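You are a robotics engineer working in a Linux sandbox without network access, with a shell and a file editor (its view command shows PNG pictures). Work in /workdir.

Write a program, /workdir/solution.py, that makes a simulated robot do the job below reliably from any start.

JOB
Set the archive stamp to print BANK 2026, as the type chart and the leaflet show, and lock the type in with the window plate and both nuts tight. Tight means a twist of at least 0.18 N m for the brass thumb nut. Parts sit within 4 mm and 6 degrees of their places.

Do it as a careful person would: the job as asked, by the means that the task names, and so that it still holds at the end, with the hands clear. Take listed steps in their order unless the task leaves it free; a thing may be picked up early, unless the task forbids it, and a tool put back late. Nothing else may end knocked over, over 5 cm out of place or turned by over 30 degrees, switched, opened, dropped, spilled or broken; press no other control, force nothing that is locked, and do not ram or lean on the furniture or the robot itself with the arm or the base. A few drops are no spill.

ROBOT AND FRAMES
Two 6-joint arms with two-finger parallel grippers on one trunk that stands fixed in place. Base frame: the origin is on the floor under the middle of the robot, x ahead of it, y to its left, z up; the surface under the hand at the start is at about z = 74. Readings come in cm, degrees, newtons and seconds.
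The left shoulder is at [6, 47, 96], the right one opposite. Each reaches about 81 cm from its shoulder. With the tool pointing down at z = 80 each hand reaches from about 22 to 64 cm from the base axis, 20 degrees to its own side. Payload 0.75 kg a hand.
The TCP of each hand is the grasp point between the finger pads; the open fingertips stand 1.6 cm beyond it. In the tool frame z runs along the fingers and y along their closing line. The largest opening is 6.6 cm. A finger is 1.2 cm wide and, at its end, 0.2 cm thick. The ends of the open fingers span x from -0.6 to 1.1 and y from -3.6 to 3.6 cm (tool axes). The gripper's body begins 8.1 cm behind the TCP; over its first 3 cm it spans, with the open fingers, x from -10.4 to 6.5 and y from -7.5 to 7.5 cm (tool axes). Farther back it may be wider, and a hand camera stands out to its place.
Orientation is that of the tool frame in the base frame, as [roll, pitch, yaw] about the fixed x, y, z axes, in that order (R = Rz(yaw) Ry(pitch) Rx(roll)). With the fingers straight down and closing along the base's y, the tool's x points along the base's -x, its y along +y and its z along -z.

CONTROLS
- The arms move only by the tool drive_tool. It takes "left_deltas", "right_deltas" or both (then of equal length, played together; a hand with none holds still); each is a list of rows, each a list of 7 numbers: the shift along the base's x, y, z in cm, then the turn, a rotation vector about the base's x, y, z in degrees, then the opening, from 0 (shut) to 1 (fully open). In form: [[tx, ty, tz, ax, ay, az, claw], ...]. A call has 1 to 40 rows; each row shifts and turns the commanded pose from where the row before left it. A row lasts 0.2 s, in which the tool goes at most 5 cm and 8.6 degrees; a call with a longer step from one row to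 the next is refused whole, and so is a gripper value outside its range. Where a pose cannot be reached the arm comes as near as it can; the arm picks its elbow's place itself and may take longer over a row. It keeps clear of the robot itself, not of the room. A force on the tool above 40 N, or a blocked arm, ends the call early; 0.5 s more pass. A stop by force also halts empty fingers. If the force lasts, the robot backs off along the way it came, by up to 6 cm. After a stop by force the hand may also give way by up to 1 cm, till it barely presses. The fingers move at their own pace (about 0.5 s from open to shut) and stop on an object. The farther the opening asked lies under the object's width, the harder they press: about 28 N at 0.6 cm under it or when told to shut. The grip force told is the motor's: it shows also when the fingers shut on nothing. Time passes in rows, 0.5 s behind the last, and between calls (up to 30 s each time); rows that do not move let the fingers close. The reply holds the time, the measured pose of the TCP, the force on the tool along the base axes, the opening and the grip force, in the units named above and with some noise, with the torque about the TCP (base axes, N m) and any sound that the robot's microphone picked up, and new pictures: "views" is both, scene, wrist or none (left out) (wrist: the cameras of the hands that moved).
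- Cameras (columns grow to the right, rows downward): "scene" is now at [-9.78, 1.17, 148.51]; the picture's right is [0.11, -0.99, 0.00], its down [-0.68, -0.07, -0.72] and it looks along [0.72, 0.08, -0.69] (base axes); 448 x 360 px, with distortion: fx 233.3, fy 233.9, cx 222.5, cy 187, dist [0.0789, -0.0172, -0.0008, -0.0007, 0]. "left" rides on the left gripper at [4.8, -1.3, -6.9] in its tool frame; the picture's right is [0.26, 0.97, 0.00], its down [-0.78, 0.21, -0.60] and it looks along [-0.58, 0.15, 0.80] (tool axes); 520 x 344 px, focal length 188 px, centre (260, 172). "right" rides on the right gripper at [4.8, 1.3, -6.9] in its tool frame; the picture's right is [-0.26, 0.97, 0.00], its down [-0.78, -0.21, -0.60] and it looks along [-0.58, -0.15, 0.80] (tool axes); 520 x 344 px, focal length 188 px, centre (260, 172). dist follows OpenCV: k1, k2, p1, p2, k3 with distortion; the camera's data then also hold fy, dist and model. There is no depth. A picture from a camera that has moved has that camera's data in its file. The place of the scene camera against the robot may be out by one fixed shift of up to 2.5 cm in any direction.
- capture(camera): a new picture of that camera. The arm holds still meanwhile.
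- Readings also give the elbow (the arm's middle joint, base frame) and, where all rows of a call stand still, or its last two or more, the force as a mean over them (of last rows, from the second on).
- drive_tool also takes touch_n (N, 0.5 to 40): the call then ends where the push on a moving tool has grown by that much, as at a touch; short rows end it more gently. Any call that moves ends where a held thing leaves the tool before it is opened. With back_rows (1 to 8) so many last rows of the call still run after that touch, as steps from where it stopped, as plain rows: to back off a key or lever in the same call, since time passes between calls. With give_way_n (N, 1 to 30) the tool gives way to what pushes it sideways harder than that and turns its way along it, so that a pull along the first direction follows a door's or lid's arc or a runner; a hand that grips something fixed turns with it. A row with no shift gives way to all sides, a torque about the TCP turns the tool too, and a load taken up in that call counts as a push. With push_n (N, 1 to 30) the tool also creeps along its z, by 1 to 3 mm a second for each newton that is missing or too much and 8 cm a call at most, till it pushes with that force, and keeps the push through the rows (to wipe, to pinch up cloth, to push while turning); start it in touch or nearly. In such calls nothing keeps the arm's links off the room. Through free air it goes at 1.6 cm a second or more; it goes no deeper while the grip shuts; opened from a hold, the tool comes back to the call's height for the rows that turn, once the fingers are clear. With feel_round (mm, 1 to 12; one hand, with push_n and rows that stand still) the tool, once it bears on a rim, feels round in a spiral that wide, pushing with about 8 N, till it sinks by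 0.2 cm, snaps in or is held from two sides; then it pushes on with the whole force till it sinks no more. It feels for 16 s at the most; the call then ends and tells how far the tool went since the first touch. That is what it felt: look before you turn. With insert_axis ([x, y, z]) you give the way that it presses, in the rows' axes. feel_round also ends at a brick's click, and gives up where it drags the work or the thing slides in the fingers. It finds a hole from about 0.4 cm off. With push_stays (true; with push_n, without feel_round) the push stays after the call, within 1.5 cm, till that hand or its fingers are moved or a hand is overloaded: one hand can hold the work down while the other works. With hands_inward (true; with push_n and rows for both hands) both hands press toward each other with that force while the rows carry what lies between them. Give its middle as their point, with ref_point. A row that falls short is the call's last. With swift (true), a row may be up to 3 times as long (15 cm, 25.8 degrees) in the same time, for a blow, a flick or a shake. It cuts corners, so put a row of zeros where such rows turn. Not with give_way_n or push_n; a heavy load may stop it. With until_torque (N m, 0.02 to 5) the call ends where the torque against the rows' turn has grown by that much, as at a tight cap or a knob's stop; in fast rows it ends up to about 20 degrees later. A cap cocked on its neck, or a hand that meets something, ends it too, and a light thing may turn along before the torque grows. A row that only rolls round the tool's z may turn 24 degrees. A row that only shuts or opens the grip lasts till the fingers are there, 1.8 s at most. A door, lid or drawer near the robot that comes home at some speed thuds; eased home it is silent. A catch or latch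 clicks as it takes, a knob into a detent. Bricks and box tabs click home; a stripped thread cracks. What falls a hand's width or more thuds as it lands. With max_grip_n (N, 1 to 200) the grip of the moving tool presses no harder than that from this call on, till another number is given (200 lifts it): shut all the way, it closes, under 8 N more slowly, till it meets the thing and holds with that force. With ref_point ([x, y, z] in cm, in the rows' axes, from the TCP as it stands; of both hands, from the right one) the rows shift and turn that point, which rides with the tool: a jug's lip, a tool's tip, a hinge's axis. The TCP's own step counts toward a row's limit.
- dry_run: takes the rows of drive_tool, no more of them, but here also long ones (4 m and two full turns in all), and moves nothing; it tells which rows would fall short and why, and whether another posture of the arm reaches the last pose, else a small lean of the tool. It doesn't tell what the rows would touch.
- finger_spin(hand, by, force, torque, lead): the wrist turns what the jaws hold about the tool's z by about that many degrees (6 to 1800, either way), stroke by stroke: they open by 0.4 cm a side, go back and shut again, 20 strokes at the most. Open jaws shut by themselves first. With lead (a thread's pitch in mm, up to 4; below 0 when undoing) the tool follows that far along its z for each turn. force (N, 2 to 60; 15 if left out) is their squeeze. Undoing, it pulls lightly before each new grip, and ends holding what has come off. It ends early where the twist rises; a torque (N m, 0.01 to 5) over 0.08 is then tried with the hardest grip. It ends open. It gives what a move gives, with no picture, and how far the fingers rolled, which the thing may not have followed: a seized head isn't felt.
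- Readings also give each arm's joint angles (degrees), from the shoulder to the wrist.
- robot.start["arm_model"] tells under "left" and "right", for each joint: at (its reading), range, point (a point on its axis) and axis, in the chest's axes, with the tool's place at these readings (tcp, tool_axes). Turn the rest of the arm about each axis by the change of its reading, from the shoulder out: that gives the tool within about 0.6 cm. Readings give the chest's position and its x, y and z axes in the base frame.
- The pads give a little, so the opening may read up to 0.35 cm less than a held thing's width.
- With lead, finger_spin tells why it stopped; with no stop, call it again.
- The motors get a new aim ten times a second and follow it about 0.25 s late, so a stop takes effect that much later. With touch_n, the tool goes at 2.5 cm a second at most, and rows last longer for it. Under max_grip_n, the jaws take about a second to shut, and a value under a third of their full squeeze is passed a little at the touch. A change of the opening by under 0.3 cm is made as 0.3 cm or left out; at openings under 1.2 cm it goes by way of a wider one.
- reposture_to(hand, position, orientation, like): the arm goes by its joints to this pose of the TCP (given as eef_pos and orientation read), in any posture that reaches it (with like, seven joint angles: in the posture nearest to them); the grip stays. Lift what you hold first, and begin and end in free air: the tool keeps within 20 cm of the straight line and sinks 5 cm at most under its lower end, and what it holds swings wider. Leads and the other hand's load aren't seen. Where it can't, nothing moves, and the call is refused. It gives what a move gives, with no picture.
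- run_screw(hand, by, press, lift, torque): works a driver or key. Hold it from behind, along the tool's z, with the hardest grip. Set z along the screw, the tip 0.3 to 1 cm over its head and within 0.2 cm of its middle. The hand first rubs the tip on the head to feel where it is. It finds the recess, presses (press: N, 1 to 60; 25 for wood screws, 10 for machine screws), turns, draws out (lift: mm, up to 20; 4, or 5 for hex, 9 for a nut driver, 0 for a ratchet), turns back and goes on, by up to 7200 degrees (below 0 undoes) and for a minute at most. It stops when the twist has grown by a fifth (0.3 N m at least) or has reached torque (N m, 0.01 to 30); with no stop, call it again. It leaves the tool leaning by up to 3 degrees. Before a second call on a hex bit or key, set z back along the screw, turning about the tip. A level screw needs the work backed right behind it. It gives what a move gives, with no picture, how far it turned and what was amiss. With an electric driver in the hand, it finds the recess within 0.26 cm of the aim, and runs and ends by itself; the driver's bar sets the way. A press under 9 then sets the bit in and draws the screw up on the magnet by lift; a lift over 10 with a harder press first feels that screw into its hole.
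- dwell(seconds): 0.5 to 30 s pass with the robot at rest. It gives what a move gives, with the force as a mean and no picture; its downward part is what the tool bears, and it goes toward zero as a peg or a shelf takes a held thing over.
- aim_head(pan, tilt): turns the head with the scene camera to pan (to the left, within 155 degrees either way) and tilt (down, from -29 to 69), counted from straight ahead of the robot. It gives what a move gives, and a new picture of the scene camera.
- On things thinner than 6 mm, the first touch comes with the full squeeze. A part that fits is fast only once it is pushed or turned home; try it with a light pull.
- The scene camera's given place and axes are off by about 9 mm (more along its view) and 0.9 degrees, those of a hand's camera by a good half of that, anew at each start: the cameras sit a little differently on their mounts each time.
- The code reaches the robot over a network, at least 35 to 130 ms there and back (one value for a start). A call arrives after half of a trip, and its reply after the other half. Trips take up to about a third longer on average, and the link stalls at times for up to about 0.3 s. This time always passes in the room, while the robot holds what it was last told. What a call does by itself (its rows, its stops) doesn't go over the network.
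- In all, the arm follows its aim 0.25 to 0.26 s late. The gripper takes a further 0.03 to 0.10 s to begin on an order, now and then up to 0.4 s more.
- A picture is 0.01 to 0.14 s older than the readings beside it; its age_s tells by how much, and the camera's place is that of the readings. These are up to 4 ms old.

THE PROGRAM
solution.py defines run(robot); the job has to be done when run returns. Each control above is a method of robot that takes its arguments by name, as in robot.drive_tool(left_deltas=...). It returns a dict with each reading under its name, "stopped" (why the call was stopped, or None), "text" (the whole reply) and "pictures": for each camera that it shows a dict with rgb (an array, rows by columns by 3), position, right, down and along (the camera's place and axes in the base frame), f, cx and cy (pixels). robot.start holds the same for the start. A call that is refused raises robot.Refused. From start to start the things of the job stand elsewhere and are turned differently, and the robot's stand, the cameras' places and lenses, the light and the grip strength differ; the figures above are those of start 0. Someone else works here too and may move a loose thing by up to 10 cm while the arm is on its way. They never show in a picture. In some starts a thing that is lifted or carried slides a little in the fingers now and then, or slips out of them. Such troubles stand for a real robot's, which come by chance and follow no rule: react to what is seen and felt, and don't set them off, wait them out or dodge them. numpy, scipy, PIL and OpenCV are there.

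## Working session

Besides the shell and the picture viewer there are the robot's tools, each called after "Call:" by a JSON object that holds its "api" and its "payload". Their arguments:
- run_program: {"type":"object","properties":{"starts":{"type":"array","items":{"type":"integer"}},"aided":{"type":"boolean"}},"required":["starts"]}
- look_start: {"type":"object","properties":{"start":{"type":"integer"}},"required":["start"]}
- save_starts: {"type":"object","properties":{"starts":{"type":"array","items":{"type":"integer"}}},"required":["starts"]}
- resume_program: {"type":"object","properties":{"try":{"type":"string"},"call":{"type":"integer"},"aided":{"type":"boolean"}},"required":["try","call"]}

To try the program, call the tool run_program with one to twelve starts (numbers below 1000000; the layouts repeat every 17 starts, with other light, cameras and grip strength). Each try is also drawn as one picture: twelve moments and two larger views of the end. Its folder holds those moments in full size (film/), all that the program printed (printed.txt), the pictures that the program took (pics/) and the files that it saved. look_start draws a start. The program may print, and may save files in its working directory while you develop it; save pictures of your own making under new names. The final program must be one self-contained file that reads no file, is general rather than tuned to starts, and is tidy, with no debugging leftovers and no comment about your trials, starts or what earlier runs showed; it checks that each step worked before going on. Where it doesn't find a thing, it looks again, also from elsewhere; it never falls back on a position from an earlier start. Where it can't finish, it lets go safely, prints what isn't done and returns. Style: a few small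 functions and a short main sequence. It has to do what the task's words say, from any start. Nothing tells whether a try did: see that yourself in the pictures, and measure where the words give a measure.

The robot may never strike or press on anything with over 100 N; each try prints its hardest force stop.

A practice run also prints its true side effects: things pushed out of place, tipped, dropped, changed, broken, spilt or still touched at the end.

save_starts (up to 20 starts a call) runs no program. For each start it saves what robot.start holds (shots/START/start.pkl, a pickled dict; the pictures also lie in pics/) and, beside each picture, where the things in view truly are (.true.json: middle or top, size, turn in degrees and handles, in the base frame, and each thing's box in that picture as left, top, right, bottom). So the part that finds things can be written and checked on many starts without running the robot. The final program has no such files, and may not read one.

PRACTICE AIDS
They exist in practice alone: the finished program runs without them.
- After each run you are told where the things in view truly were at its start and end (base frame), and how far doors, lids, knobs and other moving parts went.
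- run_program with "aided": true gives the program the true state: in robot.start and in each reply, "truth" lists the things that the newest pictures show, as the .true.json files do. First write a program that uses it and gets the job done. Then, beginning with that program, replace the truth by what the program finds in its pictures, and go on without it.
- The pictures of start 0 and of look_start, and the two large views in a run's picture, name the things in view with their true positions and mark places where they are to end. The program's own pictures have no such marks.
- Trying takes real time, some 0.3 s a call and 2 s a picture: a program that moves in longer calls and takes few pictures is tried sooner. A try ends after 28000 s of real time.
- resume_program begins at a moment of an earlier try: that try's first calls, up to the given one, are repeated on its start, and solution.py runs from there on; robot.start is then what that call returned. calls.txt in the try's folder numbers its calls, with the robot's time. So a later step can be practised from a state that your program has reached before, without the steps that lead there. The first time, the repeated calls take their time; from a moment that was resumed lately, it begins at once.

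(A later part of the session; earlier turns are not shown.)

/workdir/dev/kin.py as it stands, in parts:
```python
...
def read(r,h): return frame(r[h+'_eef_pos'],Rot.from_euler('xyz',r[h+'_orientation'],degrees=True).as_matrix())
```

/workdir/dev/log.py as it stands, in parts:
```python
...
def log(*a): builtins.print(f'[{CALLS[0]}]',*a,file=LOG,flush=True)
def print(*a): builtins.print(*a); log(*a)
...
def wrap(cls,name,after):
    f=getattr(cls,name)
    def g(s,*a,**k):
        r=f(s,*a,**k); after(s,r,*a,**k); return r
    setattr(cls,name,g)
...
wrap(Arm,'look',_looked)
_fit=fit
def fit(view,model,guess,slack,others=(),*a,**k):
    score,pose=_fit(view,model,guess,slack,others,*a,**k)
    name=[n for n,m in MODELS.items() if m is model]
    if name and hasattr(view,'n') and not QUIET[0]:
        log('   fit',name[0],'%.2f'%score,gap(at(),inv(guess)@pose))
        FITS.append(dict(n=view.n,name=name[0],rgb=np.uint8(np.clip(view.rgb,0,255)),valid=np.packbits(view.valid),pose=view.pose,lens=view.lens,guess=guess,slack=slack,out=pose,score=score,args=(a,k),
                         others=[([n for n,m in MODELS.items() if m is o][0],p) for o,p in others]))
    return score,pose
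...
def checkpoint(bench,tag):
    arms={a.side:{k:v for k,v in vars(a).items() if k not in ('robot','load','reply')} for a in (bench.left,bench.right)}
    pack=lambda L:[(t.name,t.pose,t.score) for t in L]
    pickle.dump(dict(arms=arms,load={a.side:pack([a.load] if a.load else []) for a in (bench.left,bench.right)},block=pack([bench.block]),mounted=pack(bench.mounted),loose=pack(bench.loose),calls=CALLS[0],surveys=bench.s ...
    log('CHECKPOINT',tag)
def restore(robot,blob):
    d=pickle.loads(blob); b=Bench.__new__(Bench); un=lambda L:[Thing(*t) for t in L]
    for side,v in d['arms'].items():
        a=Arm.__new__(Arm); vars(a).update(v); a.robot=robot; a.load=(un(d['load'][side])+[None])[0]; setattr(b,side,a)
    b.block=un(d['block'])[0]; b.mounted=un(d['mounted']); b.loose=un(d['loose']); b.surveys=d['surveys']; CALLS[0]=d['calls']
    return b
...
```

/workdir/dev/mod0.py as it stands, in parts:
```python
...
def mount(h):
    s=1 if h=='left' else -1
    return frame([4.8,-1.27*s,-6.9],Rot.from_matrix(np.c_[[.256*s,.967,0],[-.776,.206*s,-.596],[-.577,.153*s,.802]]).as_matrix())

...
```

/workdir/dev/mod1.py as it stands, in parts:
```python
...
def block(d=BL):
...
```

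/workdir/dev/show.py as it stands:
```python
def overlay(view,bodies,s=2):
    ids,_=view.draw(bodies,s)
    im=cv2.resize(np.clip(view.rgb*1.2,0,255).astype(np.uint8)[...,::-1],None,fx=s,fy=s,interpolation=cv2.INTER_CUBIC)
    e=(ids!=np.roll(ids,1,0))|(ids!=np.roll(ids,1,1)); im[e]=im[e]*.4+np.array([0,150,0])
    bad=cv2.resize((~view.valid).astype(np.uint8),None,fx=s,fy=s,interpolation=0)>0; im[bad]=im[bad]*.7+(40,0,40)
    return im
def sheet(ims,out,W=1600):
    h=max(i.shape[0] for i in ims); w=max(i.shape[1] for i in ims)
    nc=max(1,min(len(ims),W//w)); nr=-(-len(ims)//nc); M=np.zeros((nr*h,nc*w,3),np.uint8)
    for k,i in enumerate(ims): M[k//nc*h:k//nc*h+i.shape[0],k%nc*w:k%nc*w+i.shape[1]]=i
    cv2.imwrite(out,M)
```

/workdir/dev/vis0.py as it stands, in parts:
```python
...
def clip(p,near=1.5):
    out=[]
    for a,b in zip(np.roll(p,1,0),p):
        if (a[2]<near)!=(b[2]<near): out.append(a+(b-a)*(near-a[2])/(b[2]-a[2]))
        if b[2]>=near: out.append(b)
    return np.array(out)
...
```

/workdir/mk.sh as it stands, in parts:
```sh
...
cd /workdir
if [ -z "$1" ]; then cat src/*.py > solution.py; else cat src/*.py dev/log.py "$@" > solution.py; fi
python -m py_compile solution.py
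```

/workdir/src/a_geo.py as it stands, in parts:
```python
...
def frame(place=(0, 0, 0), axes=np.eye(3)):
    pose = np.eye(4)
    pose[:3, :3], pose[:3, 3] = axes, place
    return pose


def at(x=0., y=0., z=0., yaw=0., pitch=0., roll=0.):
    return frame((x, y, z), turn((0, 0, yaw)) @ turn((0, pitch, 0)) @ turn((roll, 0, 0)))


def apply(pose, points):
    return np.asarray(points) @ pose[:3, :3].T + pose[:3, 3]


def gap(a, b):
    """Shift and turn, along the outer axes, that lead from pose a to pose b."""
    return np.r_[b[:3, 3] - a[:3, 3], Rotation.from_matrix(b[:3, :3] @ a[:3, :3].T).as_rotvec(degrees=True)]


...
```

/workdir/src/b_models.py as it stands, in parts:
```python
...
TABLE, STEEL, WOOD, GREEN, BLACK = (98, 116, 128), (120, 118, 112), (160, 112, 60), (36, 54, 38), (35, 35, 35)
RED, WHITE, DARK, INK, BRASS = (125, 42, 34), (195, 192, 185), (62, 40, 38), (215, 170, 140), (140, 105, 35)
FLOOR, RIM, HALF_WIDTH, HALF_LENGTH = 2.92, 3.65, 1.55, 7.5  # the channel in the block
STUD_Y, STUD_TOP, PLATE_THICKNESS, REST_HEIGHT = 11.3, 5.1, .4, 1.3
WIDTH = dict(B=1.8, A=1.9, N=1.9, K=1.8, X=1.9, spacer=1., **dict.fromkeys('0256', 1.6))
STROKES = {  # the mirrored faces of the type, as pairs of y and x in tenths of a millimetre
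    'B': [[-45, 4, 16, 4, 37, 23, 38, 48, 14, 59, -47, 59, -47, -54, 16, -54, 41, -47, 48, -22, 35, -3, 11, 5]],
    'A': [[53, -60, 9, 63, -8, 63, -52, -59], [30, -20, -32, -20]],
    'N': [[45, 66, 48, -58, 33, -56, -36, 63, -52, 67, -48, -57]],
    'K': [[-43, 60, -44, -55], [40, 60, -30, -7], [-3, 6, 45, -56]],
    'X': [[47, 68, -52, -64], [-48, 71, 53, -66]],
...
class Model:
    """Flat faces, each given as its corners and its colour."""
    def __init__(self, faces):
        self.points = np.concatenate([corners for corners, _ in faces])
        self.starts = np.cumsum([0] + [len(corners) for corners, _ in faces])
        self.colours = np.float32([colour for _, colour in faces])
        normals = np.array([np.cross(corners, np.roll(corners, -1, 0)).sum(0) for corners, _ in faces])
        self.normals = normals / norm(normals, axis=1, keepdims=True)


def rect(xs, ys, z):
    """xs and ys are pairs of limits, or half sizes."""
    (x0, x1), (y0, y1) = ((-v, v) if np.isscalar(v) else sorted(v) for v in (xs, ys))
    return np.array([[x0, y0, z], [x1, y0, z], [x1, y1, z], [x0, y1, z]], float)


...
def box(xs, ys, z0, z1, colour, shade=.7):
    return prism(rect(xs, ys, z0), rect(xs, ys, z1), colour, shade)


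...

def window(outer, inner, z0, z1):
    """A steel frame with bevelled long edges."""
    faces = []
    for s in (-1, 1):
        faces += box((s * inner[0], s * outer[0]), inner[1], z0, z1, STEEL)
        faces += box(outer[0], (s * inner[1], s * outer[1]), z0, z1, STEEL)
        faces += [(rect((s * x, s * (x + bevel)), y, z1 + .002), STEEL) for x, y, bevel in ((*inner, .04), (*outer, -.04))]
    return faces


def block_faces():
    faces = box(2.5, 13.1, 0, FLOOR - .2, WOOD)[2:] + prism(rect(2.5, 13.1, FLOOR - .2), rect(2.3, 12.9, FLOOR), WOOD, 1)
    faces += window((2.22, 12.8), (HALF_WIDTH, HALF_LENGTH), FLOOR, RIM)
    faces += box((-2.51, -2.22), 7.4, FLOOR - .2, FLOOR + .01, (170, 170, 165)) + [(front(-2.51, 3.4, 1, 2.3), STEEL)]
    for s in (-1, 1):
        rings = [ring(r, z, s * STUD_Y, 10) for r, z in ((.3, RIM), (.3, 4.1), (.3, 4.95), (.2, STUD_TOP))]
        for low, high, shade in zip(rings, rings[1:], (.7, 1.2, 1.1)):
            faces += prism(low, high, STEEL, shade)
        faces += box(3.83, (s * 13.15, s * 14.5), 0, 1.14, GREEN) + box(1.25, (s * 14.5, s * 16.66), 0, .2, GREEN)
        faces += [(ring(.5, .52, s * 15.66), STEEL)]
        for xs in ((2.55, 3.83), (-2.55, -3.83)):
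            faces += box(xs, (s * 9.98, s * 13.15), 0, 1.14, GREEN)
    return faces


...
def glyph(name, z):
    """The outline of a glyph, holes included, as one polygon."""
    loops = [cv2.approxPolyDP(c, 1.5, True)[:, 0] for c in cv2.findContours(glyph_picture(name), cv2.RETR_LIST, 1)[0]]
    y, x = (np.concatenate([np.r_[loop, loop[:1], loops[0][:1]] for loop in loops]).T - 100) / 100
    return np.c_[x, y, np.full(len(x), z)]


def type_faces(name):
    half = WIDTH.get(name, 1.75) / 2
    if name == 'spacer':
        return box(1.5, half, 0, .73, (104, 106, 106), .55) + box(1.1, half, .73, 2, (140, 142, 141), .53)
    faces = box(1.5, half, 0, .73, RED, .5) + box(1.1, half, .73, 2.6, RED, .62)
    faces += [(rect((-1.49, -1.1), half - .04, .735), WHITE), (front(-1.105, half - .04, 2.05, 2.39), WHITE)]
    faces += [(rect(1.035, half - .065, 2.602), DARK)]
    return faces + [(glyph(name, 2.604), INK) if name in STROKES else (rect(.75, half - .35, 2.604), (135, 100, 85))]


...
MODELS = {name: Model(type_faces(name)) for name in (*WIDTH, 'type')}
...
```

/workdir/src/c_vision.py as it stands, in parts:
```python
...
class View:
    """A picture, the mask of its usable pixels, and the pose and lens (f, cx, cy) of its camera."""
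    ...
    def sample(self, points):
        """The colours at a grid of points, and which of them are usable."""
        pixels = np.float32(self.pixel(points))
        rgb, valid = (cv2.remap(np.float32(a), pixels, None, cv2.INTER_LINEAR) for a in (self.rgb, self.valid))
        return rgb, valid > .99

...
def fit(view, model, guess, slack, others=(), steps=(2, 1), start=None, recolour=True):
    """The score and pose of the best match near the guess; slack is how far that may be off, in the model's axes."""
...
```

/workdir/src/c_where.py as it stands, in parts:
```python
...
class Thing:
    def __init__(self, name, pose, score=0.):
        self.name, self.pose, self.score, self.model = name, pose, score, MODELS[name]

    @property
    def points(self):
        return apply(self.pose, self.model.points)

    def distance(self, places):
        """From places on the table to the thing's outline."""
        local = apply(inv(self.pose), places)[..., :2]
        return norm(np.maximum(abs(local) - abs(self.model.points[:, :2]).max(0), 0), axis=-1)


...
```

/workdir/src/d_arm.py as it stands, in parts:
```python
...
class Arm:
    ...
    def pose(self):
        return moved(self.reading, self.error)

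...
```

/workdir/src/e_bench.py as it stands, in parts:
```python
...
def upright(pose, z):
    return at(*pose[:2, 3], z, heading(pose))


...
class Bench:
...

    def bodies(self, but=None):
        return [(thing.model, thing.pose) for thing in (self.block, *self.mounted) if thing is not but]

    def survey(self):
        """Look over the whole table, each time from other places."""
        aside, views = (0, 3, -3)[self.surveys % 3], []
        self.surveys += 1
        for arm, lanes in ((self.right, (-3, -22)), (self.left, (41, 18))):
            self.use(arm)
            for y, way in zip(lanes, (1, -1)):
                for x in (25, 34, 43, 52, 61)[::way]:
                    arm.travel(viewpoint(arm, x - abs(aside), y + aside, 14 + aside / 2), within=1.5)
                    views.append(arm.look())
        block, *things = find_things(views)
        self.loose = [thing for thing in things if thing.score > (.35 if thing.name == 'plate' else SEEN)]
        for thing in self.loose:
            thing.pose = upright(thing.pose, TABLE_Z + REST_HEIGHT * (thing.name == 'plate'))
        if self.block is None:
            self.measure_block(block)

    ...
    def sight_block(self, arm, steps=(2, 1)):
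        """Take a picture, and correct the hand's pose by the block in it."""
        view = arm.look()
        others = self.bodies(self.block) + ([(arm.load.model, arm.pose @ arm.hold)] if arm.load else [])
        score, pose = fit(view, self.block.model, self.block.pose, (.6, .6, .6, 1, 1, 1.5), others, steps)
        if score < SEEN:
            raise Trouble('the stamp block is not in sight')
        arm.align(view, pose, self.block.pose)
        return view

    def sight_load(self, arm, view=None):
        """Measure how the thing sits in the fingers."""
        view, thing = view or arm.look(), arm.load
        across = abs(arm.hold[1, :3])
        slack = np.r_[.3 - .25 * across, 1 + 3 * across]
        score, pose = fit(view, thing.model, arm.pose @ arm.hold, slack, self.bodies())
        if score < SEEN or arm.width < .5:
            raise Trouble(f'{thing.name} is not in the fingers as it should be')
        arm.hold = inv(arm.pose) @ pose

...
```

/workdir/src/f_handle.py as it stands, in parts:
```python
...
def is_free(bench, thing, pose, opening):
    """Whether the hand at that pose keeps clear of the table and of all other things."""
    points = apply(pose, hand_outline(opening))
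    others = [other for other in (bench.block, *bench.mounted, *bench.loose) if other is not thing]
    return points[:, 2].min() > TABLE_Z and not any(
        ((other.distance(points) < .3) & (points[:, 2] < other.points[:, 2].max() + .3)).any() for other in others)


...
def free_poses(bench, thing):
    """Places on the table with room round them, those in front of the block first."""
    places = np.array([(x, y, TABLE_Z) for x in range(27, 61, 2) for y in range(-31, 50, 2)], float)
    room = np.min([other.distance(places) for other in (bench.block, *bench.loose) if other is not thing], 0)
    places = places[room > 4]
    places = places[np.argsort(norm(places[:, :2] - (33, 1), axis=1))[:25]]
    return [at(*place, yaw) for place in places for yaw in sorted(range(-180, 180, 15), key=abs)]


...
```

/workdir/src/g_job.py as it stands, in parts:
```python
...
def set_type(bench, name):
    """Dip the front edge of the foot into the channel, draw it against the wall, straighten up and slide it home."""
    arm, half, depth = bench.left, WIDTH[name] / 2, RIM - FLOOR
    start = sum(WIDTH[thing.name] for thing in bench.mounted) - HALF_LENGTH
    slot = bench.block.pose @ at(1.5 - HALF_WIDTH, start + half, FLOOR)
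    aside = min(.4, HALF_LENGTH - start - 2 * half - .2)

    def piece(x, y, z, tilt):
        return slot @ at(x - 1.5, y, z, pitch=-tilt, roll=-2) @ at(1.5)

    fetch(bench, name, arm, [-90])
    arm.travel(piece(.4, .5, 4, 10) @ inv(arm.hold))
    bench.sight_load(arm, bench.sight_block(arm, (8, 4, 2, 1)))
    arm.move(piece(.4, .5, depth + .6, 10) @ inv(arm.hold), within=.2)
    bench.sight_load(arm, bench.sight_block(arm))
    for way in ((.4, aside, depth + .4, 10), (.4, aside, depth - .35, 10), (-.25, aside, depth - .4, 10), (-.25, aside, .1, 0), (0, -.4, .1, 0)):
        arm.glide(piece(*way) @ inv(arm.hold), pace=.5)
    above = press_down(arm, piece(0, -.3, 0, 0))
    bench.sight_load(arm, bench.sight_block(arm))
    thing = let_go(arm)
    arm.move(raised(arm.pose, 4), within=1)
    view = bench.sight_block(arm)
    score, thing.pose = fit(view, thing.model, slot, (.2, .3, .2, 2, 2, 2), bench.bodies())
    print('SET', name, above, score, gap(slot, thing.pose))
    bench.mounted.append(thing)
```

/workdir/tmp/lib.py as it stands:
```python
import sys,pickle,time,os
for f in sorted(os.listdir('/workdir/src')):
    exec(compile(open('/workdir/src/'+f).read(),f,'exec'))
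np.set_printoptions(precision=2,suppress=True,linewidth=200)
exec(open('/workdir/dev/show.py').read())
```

```bash
cd /workdir && cat > tmp/fits.py <<'E'
exec(open('/workdir/tmp/lib.py').read())
def load(run):
    F=pickle.load(open(f'runs/{run}/fits.pkl','rb'))
    for f in F:
        f['view']=View(np.float32(f['rgb']),np.unpackbits(f['valid'])[:344*520].reshape(344,520)>0,f['pose'],f['lens'])
        f['oth']=[(MODELS[n],p) for n,p in f['others']]
    return F
if __name__=='__main__' and len(sys.argv)>2:
    F=load(sys.argv[1]); ims=[]
    for n in sys.argv[2:]:
        f=[f for f in F if f['n']==int(n)][-1]
        ims.append(overlay(f['view'],[(MODELS[f['name']],f['out'])]+f['oth'],2)[:480,120:920])
    sheet(ims,'tmp/a.png')
E
awk '/CHECKPOINT 1/{p=1} p; /CHECKPOINT 2/{exit}' runs/008_start2/dev.txt | cut -c1-130
```

```text
[68] CHECKPOINT 1
[69]   l to [36.07 -2.05 84.40] off [0.09 0.01 0.17 -0.09 -0.35 0.09] w 3.78 F [1.1, -1.8, 3.7]
[70]    recognise A 0.80 [35.27 -1.46 73.30] -15
[70]    fit A 0.93 [0.00 0.05 -0.44 -0.94 -1.34 0.08]
[70]    error l [0.62 0.35 -0.11 -1.32 2.26 0.33]
[71]   l to [35.28 -1.41 80.40] off [-0.00 0.13 -0.47 0.43 0.33 -0.13] w 3.78 F [14.8, -23.8, -4.9]
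[72]    fit A 0.92 [-0.01 -0.00 0.13 -0.07 0.46 0.04]
[72]    error l [0.57 0.35 -0.24 -1.37 1.80 0.32]
[73]   l to [35.27 -1.42 76.90] off [-0.14 -0.12 0.47 -0.66 -0.16 0.05] w 3.78 F [2.7, -4.5, 4.5]
[74]   l to [35.27 -1.42 76.90] off [-0.06 -0.02 0.24 0.20 -0.08 0.03] w 3.78 F [-13.0, 21.0, 1.8]
[75]    grip 0 2.08
[76]   l to [35.26 -1.43 80.64] off [-0.06 0.03 -0.32 -0.02 0.32 0.10] w 2.08 F [1.1, -2.1, -6.7]
[77]    fit A 0.92 [0.02 -0.08 -0.07 0.17 -0.11 -0.18]
[78]   l to [44.98 5.91 84.33] off [0.01 -0.10 0.09 -0.18 -0.32 -0.39] w 2.08 F [3.7, -5.1, 4.1]
[79]    fit block 0.64 [-0.03 -0.22 0.50 0.78 1.02 -0.23]
[79]    error l [0.44 0.70 -0.70 -2.17 0.79 0.53]
[79]    fit A 0.88 [-0.01 0.03 0.05 0.16 -0.00 0.04]
[80]   l to [45.00 5.89 81.61] off [-0.13 -0.03 0.09 -0.08 0.25 -0.07] w 2.08 F [-14.3, 15.8, 0.8]
[81]    fit block 0.61 [0.00 -0.22 0.11 1.74 -0.75 0.10]
[81]    error l [0.55 1.15 -0.69 -3.89 1.59 0.43]
[81]    fit A 0.82 [-0.01 0.03 0.07 -0.19 0.10 0.17]
[82]   l to [45.01 5.75 81.35] off [0.09 0.04 0.08 0.06 -0.00 0.16] w 2.08 F [-9.4, 12.6, 2.2]
[83]   l to [45.01 5.75 80.60] off [0.08 -0.04 0.03 0.06 -0.10 0.16] w 2.08 F [2.8, -2.2, 4.9]
[84]   l to [44.36 5.76 80.55] off [0.39 -0.03 -0.08 -0.14 -0.08 0.46] w 2.08 F [19.1, -19.8, -5.7]
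[85]   l to [44.92 5.75 80.11] off [0.15 0.00 0.26 0.00 -0.29 0.15] w 2.08 F [-17.4, 18.6, 2.2]
[86]   l to [45.16 4.94 80.11] off [0.09 0.67 0.23 1.03 0.61 0.30] w 2.08 F [-23.6, 31.2, 7.3]
[87]   l to [45.16 5.04 79.51] off [0.14 0.55 0.79 0.93 0.43 0.61] w 2.09 F [2.5, -0.1, 19.6]
[88]    fit block 0.65 [0.09 0.19 -0.22 -0.63 0.28 -0.04]
[88]    error l [0.43 0.89 -0.53 -3.27 1.29 0.47]
[88]    fit A 0.84 [-0.01 0.05 0.07 0.35 0.10 0.50]
[90]    grip 3.4899999999999998 3.49
[91]   l to [45.17 5.35 84.45] off [-0.05 0.05 -0.26 0.41 0.41 0.29] w 3.49 F [-0.9, 1.7, -7.4]
[92]    fit block 0.54 [-0.07 0.17 -0.02 -0.93 0.88 0.41]
[92]    error l [0.30 0.56 -0.59 -2.36 0.41 0.04]
[92]    fit A 0.63 [-0.27 0.08 0.48 -1.29 10.10 -1.09]
[92] SET A 0.28904521736725997 0.6311813 [-0.27 0.08 0.48 -1.09 10.13 -1.09]
[92] CHECKPOINT 2
```

```bash
cd /workdir && python tmp/fits.py 008_start2 77 79 81 88 92 68
```

```text
(no output)
```

View /workdir/tmp/a.png

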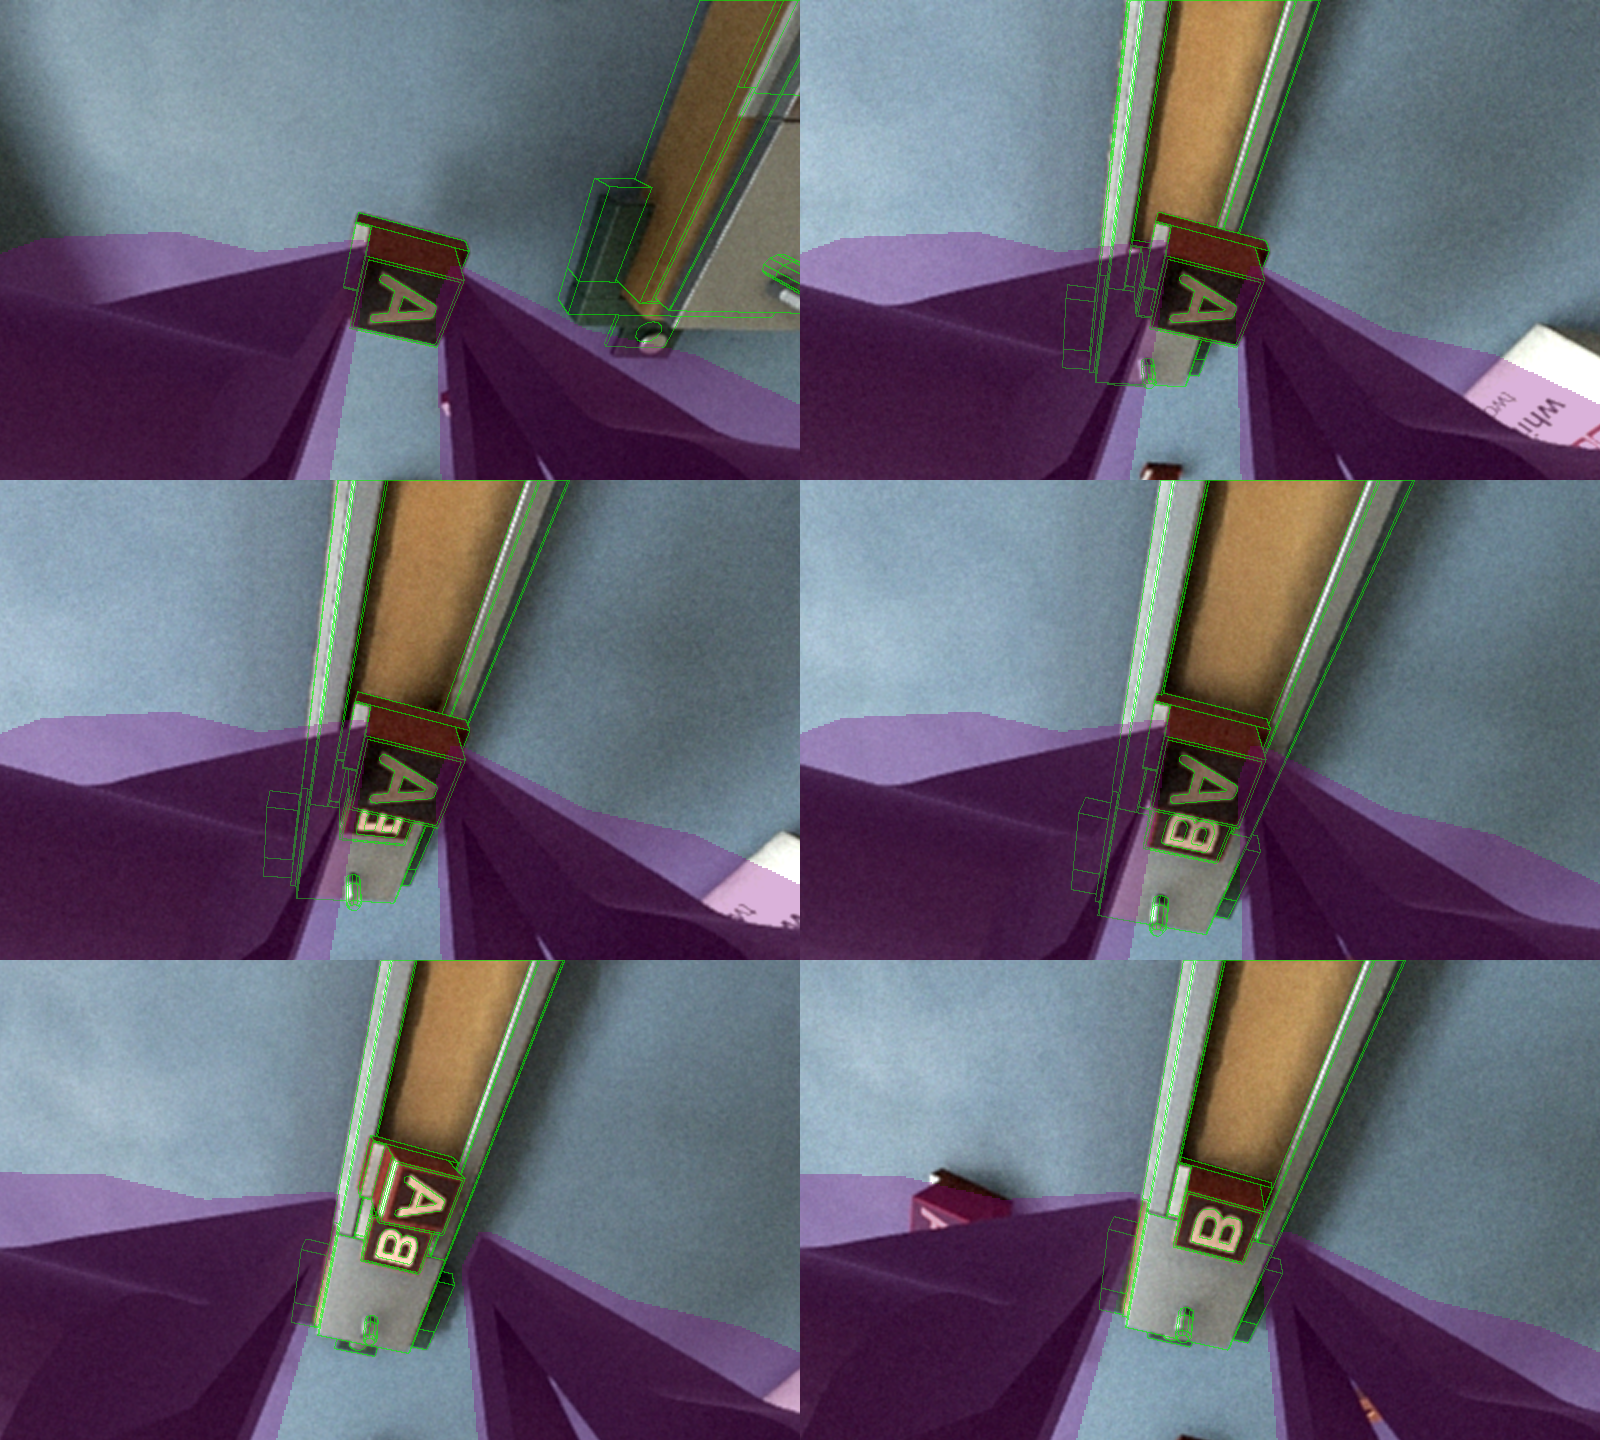

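```bash
cd /workdir && grep -n "fit block\|SET" runs/008_start1/dev.txt | cut -c1-90 | head -20; cat > tmp/z.py <<'E'
exec(open('tmp/fits.py').read().split('if __name__')[0])
F=load('008_start1'); ims=[]
B=[f for f in F if f['name']=='block']
for f in (B[4],B[3]):
    v=f['view']; c=View(v.rgb[10:190,200:330],v.valid[10:190,200:330],v.pose,v.lens-(0,200,10))
    ims+=[cv2.resize(np.uint8(np.clip(c.rgb*1.2,0,255))[...,::-1],None,fx=6,fy=6,interpolation=cv2.INTER_CUBIC),overlay(c,[(MODELS['block'],f['out'])],6)]
sheet(ims[:2],'tmp/a.png')
E
python tmp/z.py
```

```text
80:[44]    fit block 0.73 [-0.06 0.01 0.40 -0.76 1.08 0.06]
96:[54]    fit block 0.61 [-0.12 -0.43 0.04 0.04 2.06 -0.22]
100:[56]    fit block 0.72 [-0.06 0.05 0.22 0.05 -0.12 0.25]
109:[63]    fit block 0.70 [0.24 0.24 0.32 -0.38 -4.46 -0.11]
114:[67]    fit block 0.63 [-0.30 -0.17 0.01 0.70 2.55 -0.08]
117:[67] SET B -0.05063607356979105 0.9408341 [-0.01 -0.02 -0.36 1.56 0.28 -0.77]
131:[77]    fit block 0.73 [-0.22 -0.32 0.07 0.55 1.79 0.13]
136:[80]    fit block 0.61 [0.01 0.32 0.44 0.84 -0.84 0.05]
146:[88]    fit block 0.68 [0.23 0.14 -0.08 -1.53 -3.18 0.02]
151:[92]    fit block 0.68 [-0.31 -0.00 -0.02 -0.20 1.76 -0.18]
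154:[92] SET A -0.3277788790596645 0.9159508 [0.06 -0.13 -0.32 1.22 -0.13 0.79]
169:[103]    fit block 0.63 [-0.15 0.13 0.62 1.03 1.31 0.12]
173:[105]    fit block 0.62 [0.01 -0.18 -0.03 0.63 -0.50 -0.02]
183:[113]    fit block 0.66 [0.22 0.21 0.02 -1.42 -2.86 0.19]
188:[117]    fit block 0.66 [-0.27 -0.02 -0.01 -0.29 1.86 -0.22]
191:[117] SET N -0.3541871530060945 0.9310002 [-0.00 -0.22 -0.35 1.65 0.96 0.43]
```

View /workdir/tmp/a.png

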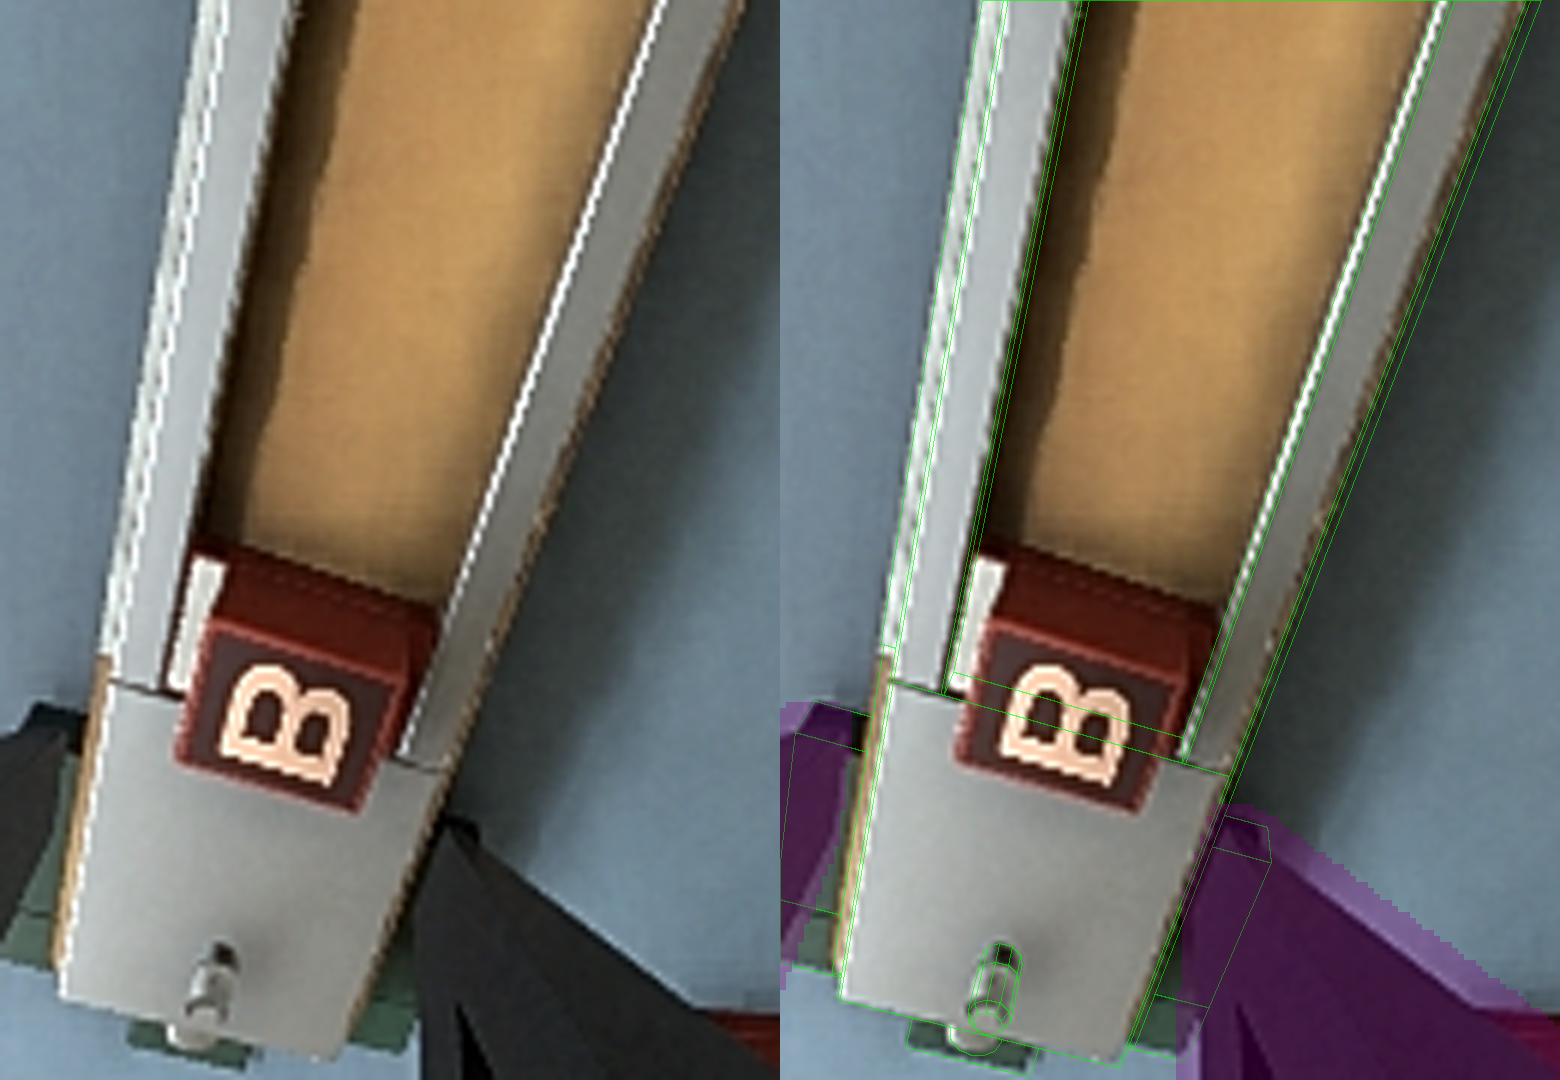

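```bash
cd /workdir && for r in 008_start1 008_start2; do grep -A6 "recognise" runs/$r/dev.txt | grep "fit [ABN]" | cut -c1-70; done; python - <<'E'
import pickle,json,glob
for f in glob.glob('shots/0/pics/*.true.json')[:1]:
    d=json.load(open(f)); d=d if isinstance(d,list) else d.get('things',d)
    for t in d:
        if any(k in t['name'] for k in ('block','plate','nut','spacer')): print({k:v for k,v in t.items() if k!='box'})
E
cat dev/shape.py
```

```text
[46]    fit B 0.95 [0.02 0.04 -0.49 0.16 -0.68 0.53]
[48]    fit B 0.94 [0.05 0.07 0.13 0.07 0.42 -0.10]
[69]    fit A 0.94 [-0.01 0.05 -0.53 0.21 -0.37 -0.24]
[71]    fit A 0.94 [0.02 0.02 0.07 0.05 0.26 0.04]
[94]    fit N 0.95 [0.04 0.04 -0.69 -0.30 -0.28 0.47]
[96]    fit N 0.93 [0.09 -0.00 0.12 -0.03 0.66 -0.08]
[46]    fit B 0.94 [-0.04 0.05 -0.38 0.05 -1.53 -0.34]
[48]    fit B 0.92 [-0.09 -0.13 0.11 -0.25 0.27 -0.29]
[70]    fit A 0.93 [0.00 0.05 -0.44 -0.94 -1.34 0.08]
[72]    fit A 0.92 [-0.01 -0.00 0.13 -0.07 0.46 0.04]
[94]    fit N 0.94 [-0.02 0.06 -0.68 -0.53 -0.92 -0.17]
[96]    fit N 0.91 [-0.06 -0.13 0.10 -0.19 1.63 -0.64]
{'name': 'type spacer', 'centre': [44.0, 31.1, 75.0], 'size': [1.0, 3.0, 2.0], 'yaw': -105.0, 'tilt': 0, 'foot_top_z': [74.0, 76.0]}
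{'name': 'window plate', 'centre': [60.1, 26.6, 75.5], 'size': [25.6, 4.6, 0.4], 'yaw': -104.0, 'tilt': 0, 'foot_top_z': [75.3, 75.7]}
{'name': 'brass thumb nut', 'centre': [54.1, -1.8, 74.5], 'size': [2.6, 2.6, 1.1], 'yaw': 66.0, 'tilt': 0, 'foot_top_z': [74.0, 75.1]}
{'name': 'brass thumb nut', 'centre': [56.4, -18.4, 74.5], 'size': [2.6, 2.6, 1.1], 'yaw': 114.0, 'tilt': 0, 'foot_top_z': [74.0, 75.1]}
{'name': 'stamp block', 'centre': [45.0, 10.0, 76.6], 'size': [26.2, 5.0, 5.1], 'yaw': -90.0, 'tilt': 0, 'foot_top_z': [74.0, 79.1]}
{'name': 'plate rest', 'centre': [60.1, 26.6, 74.6], 'size': [22.0, 6.0, 1.3], 'yaw': -104.0, 'tilt': 0, 'foot_top_z': [74.0, 75.3]}
from mod0 import *
import pickle
np.set_printoptions(precision=3,suppress=True,linewidth=200)
def shape_step(items,make,dims,keys,sigma,eps=.03,ds=.15,step=1):
    """items: dicts pic,T,T0,arg,(others). one joint GN step"""
    A=np.eye(len(keys))/ds**2; b=np.zeros(len(keys)); P=np.diag(1/np.array(sigma,float)**2); back=[]; sc=[]
    for it in items:
        Hs=0;gs=0
        for pic,arg in it['views']:
            m=make(arg,dims); T=it['T']; oth=it.get('others',lambda T:[])(T)
            pt=Patch(pic,[(m,T)]+oth,step,zoom=5)
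            for _ in range(3): J,r,w,score=linearise(pt,[(m,T)]+oth,True)
            use=pt.use; cols=[]; sc.append(score)
            for k in keys:
                e=eps*step
                d=[pt.detail(pt.draw([(make(arg,{**dims,k:dims[k]+s*e}),T)]+oth))[use] for s in (1,-1)]
                cols.append((d[0]-d[1])/(2*e))
            J=np.concatenate([J,np.stack(cols,2)],2); n=J.shape[2]
            Jw=(J*w[:,None,None]).reshape(-1,n)/400
            Hs=Hs+Jw.T@J.reshape(-1,n); gs=gs+Jw.T@r.ravel()
        E=inv(it['T'])@it['T0']; Hs[:6,:6]+=P; gs[:6]+=P@np.r_[E[:3,3],rotvec(E[:3,:3])]
        Hi=inv(Hs[:6,:6]); A+=Hs[6:,6:]-Hs[6:,:6]@Hi@Hs[:6,6:]; b+=gs[6:]-Hs[6:,:6]@Hi@gs[:6]
        back.append((Hi,Hs,gs))
    x=np.linalg.solve(A,b)
    for it,(Hi,Hs,gs) in zip(items,back): it['T']=nudge(it['T'],Hi@(gs[:6]-Hs[:6,6:]@x))
    for k,v in zip(keys,x): dims[k]=float(dims[k]+v)
    print(' '.join(f'{k}={dims[k]:.3f}({s:.3f})' for k,s in zip(keys,np.sqrt(np.diag(inv(A))))),'score %.3f min %.3f'%(np.mean(sc),np.min(sc)),flush=True)
```

```bash
cd /workdir && cat > tmp/prof.py <<'E'
exec(open('tmp/fits.py').read().split('if __name__')[0])
def scaled(name,k=.972): return Model([((c-(0,0,1.3))*k+(0,0,1.3),col) for c,col in type_faces(name)])
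rows=[]
for run in ('008_start1','008_start2'):
    F=load(run); B=[f for f in F if f['name']=='block']; blk=B[0]['out']; blk=upright(blk,74)
    for i in (4,5,6,7):
        f=B[i]; v=f['view']; slot=f['guess']@at(0,-6.6,3.0)
        v.pose=f['guess']@inv(f['out'])@v.pose
        m=Model([(apply(at(0,-6.6,3.0),(c-(0,0,1.3))*.972+(0,0,1.3)),col) for c,col in type_faces('B')]+block_faces())
        oth=[o for o,n in zip(f['oth'],f['others']) if n[0]!='B']
        sc,p=fit(v,m,f['guess'],(.6,.6,.6,1,1,1),oth,steps=(2,1,1)); print(run,i,sc,gap(at(),inv(f['guess'])@p),apply(inv(p),v.pose[:3,3]))
        x,y=np.meshgrid(np.arange(-3.2,3.2,.004),np.arange(-1.5,1.5,.03))
        im=v.sample(apply(p,np.dstack([x,y,np.full_like(x,3.65)])))[0]; im[:50]=im.mean(0)
        im=np.uint8(np.clip(im*1.1,0,255))[...,::-1].copy()
        for xx in (1.55,2.22,2.5):
            for s in (-1,1): im[:14,int((s*xx+3.2)/.004)]=(0,255,0)
        rows.append(im)
cv2.imwrite('tmp/a.png',np.vstack(rows))
E
python tmp/prof.py
```

```text
008_start1 4 0.82116574 [ 0.06  0.07 -0.05 -0.36 -1.06 -0.14] [-0.16 -1.33 16.8 ]
008_start1 5 0.6255826 [ 0.03  0.23  0.49 -0.19 -0.66  0.04] [-2.04  1.41 16.97]
008_start1 6 0.59486914 [ 0.03  0.09 -0.02 -0.36 -0.48 -0.17] [-1.63  1.07 14.22]
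008_start1 7 0.7027018 [-0.07  0.11 -0.02 -0.03  1.25  0.13] [-0.16  0.19 13.19]
008_start2 4 0.7626845 [ 0.12  0.08 -0.07 -0.55 -2.27 -0.17] [-0.9  -1.84 14.96]
008_start2 5 0.6006684 [-0.05 -0.19  0.07  0.72  0.62  0.15] [-3.09  1.1  16.1 ]
008_start2 6 0.60781986 [-0.05  0.17  0.1  -0.05  0.34 -0.09] [-2.65  0.78 13.87]
008_start2 7 0.7099316 [ 0.02  0.25 -0.02 -0.72 -0.4  -0.2 ] [-1.32 -0.84 13.33]
```

View /workdir/tmp/a.png

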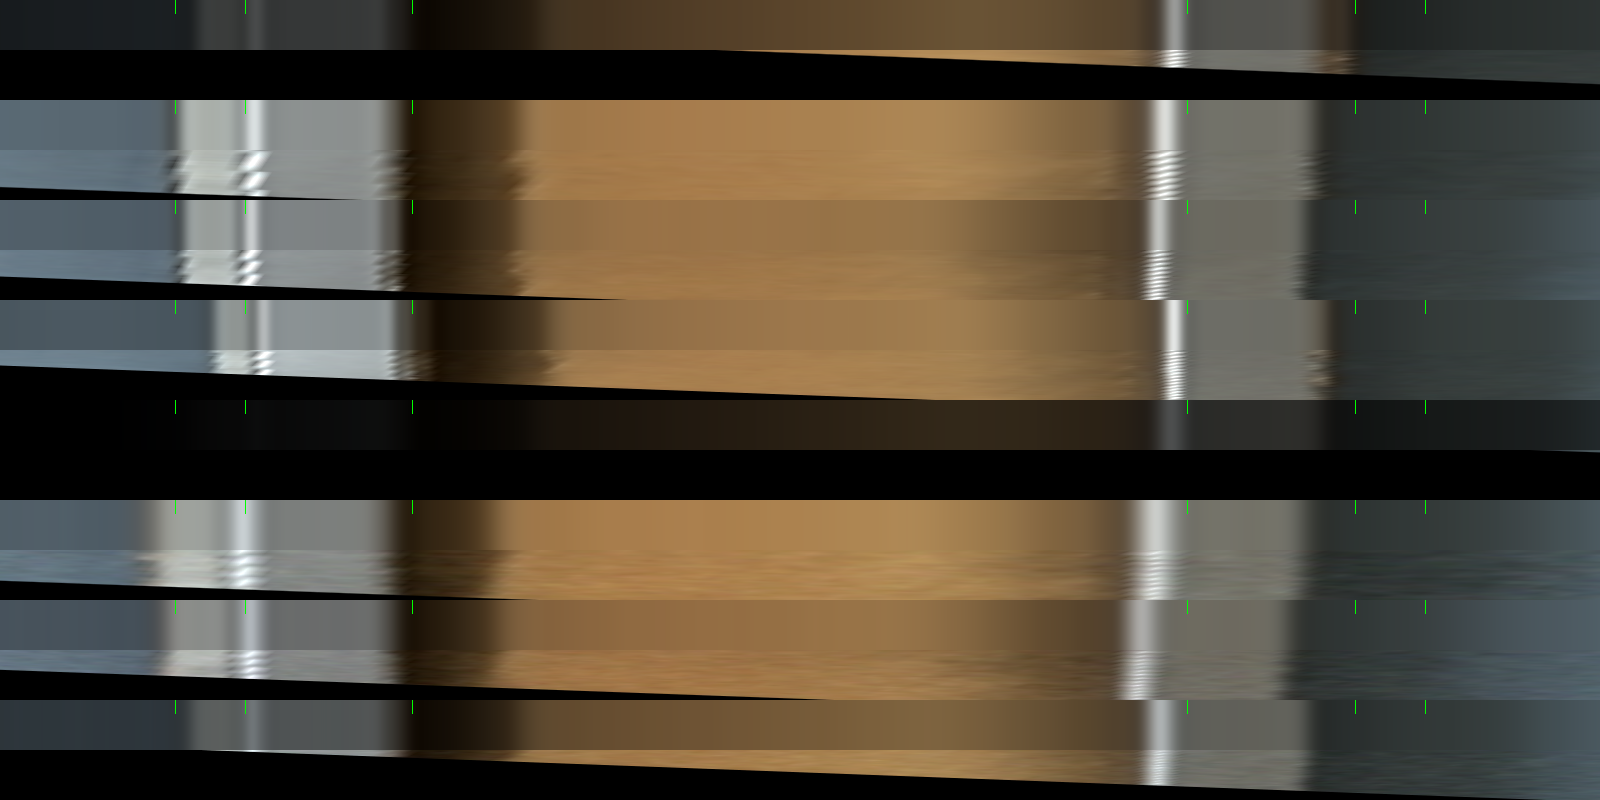

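```bash
cd /workdir && python - <<'E'
s=open('src/b_models.py').read()
s=s.replace("= 2.92, 3.65, 1.55, 7.5 ","= 3., 3.7, 1.55, 7.5 ")
s=s.replace("        self.points = np.concatenate([corners for corners, _ in faces])","        self.faces, self.points = faces, np.concatenate([corners for corners, _ in faces])")
a=s.index('def window'); b=s.index('def block_faces')
s=s[:a]+'''def placed(faces, pose):
    return [(apply(pose, corners), colour) for corners, colour in faces]


def window(outer, inner, z0, z1):
    """A steel frame. The bevels that face the front shine."""
    faces = [(rect((x, x + .06), y, z1 + .002), SHINE) for x, y in (inner, (-outer[0], outer[1]))]
    for s in (-1, 1):
        faces += box((s * inner[0], s * outer[0]), inner[1], z0, z1, STEEL)
        faces += box(outer[0], (s * inner[1], s * outer[1]), z0, z1, STEEL)
    return faces


'''+s[b:]
s=s.replace("FLOOR, RIM, HALF","SHINE = (235, 235, 235)\nFLOOR, RIM, HALF",1)
s=s.replace("window((2.22, 12.8)","window((2.15, 12.8)").replace("box((-2.51, -2.22)","box((-2.51, -2.15)")
s=s.replace('''    return faces + [(glyph(name, 2.604), INK) if name in STROKES else (rect(.75, half - .35, 2.604), (135, 100, 85))]
''','''    faces += [(glyph(name, 2.604), INK) if name in STROKES else (rect(.75, half - .35, 2.604), (135, 100, 85))]
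    return placed(faces, frame((0, 0, .036), np.eye(3) * .972))  # rounded edges make it look a little smaller
''')
open('src/b_models.py','w').write(s)
s=open('src/e_bench.py').read()
a=s.index('    def bodies'); b=s.index('    def survey')
s=s[:a]+'''    def mount(self, name, pose):
        """From now on, count a part at this pose in the block's frame as a piece of the block."""
        self.mounted.append(name)
        self.block.model = Model(self.block.model.faces + placed(MODELS[name].faces, pose))

'''+s[b:]
s=s.replace("others = self.bodies(self.block) + ([(arm.load.model, arm.pose @ arm.hold)] if arm.load else [])","others = [(arm.load.model, arm.pose @ arm.hold)] if arm.load else []")
s=s.replace("slack, self.bodies())","slack, [self.block.body])")
s=s.replace("(.6, .6, .6, 1, 1, 1.5)","(.6, .6, .6, .7, .7, 1.5)")
open('src/e_bench.py','w').write(s)
s=open('src/c_where.py').read()
s=s.replace('''    @property
    def points''','''    @property
    def body(self):
        return self.model, self.pose

    @property
    def points''')
open('src/c_where.py','w').write(s)
s=open('src/f_handle.py').read()
s=s.replace("(bench.block, *bench.mounted, *bench.loose)","(bench.block, *bench.loose)")
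open('src/f_handle.py','w').write(s)
s=open('src/g_job.py').read()
s=s.replace("sum(WIDTH[thing.name] for thing in bench.mounted)","sum(WIDTH[other] for other in bench.mounted)")
s=s.replace("(.4, aside, depth - .35, 10), (-.25, aside, depth - .4, 10)","(.4, aside, .15, 10), (-.25, aside, .15, 10)")
s=s.replace("bench.bodies())","[bench.block.body])").replace("bench.mounted.append(thing)","bench.mount(name, at(0, start + half, FLOOR))")
s=s.replace("print('SET', name, above, score, gap(slot, thing.pose))","print('SET', name, '%.2f %.2f' % (above, score), gap(slot, thing.pose))")
open('src/g_job.py','w').write(s)
s=open('dev/log.py').read()
s=s.replace("name=[n for n,m in MODELS.items() if m is model]","name=[mname(model)]")
s=s.replace("others=[([n for n,m in MODELS.items() if m is o][0],p) for o,p in others]","others=[(mname(o),p) for o,p in others],mounts=list(MOUNTS)")
s=s.replace("_fit=fit\n","""MOUNTS=[]
wrap(Bench,'mount',lambda s,r,n,p: MOUNTS.append((n,p)))
def mname(o): return ([n for n,m in MODELS.items() if m is o]+['block'])[0]
_fit=fit
""")
s=s.replace("mounted=pack(bench.mounted)","mounted=MOUNTS").replace("b.mounted=un(d['mounted']);","b.mounted=[]; [b.mount(*m) for m in d['mounted']];")
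open('dev/log.py','w').write(s)
s=open('tmp/fits.py').read()
s=s.replace("        f['oth']=[(MODELS[n],p) for n,p in f['others']]","""        key=tuple((n,p.tobytes()) for n,p in f.get('mounts',[]))
        if key not in BM: BM[key]=Model(block_faces()+sum([placed(MODELS[n].faces,p) for n,p in f.get('mounts',[])],[]))
        get=lambda n: BM[key] if n=='block' else MODELS[n]
        f['model']=get(f['name']); f['oth']=[(get(n),p) for n,p in f['others']]""").replace("def load","BM={}\ndef load").replace("(MODELS[f['name']],f['out'])","(f['model'],f['out'])")
open('tmp/fits.py','w').write(s)
E
sed -i 's/ROW\[:3\]/ROW/' dev/r1.py; ./mk.sh dev/r1.py
```

```text
(no output)
```

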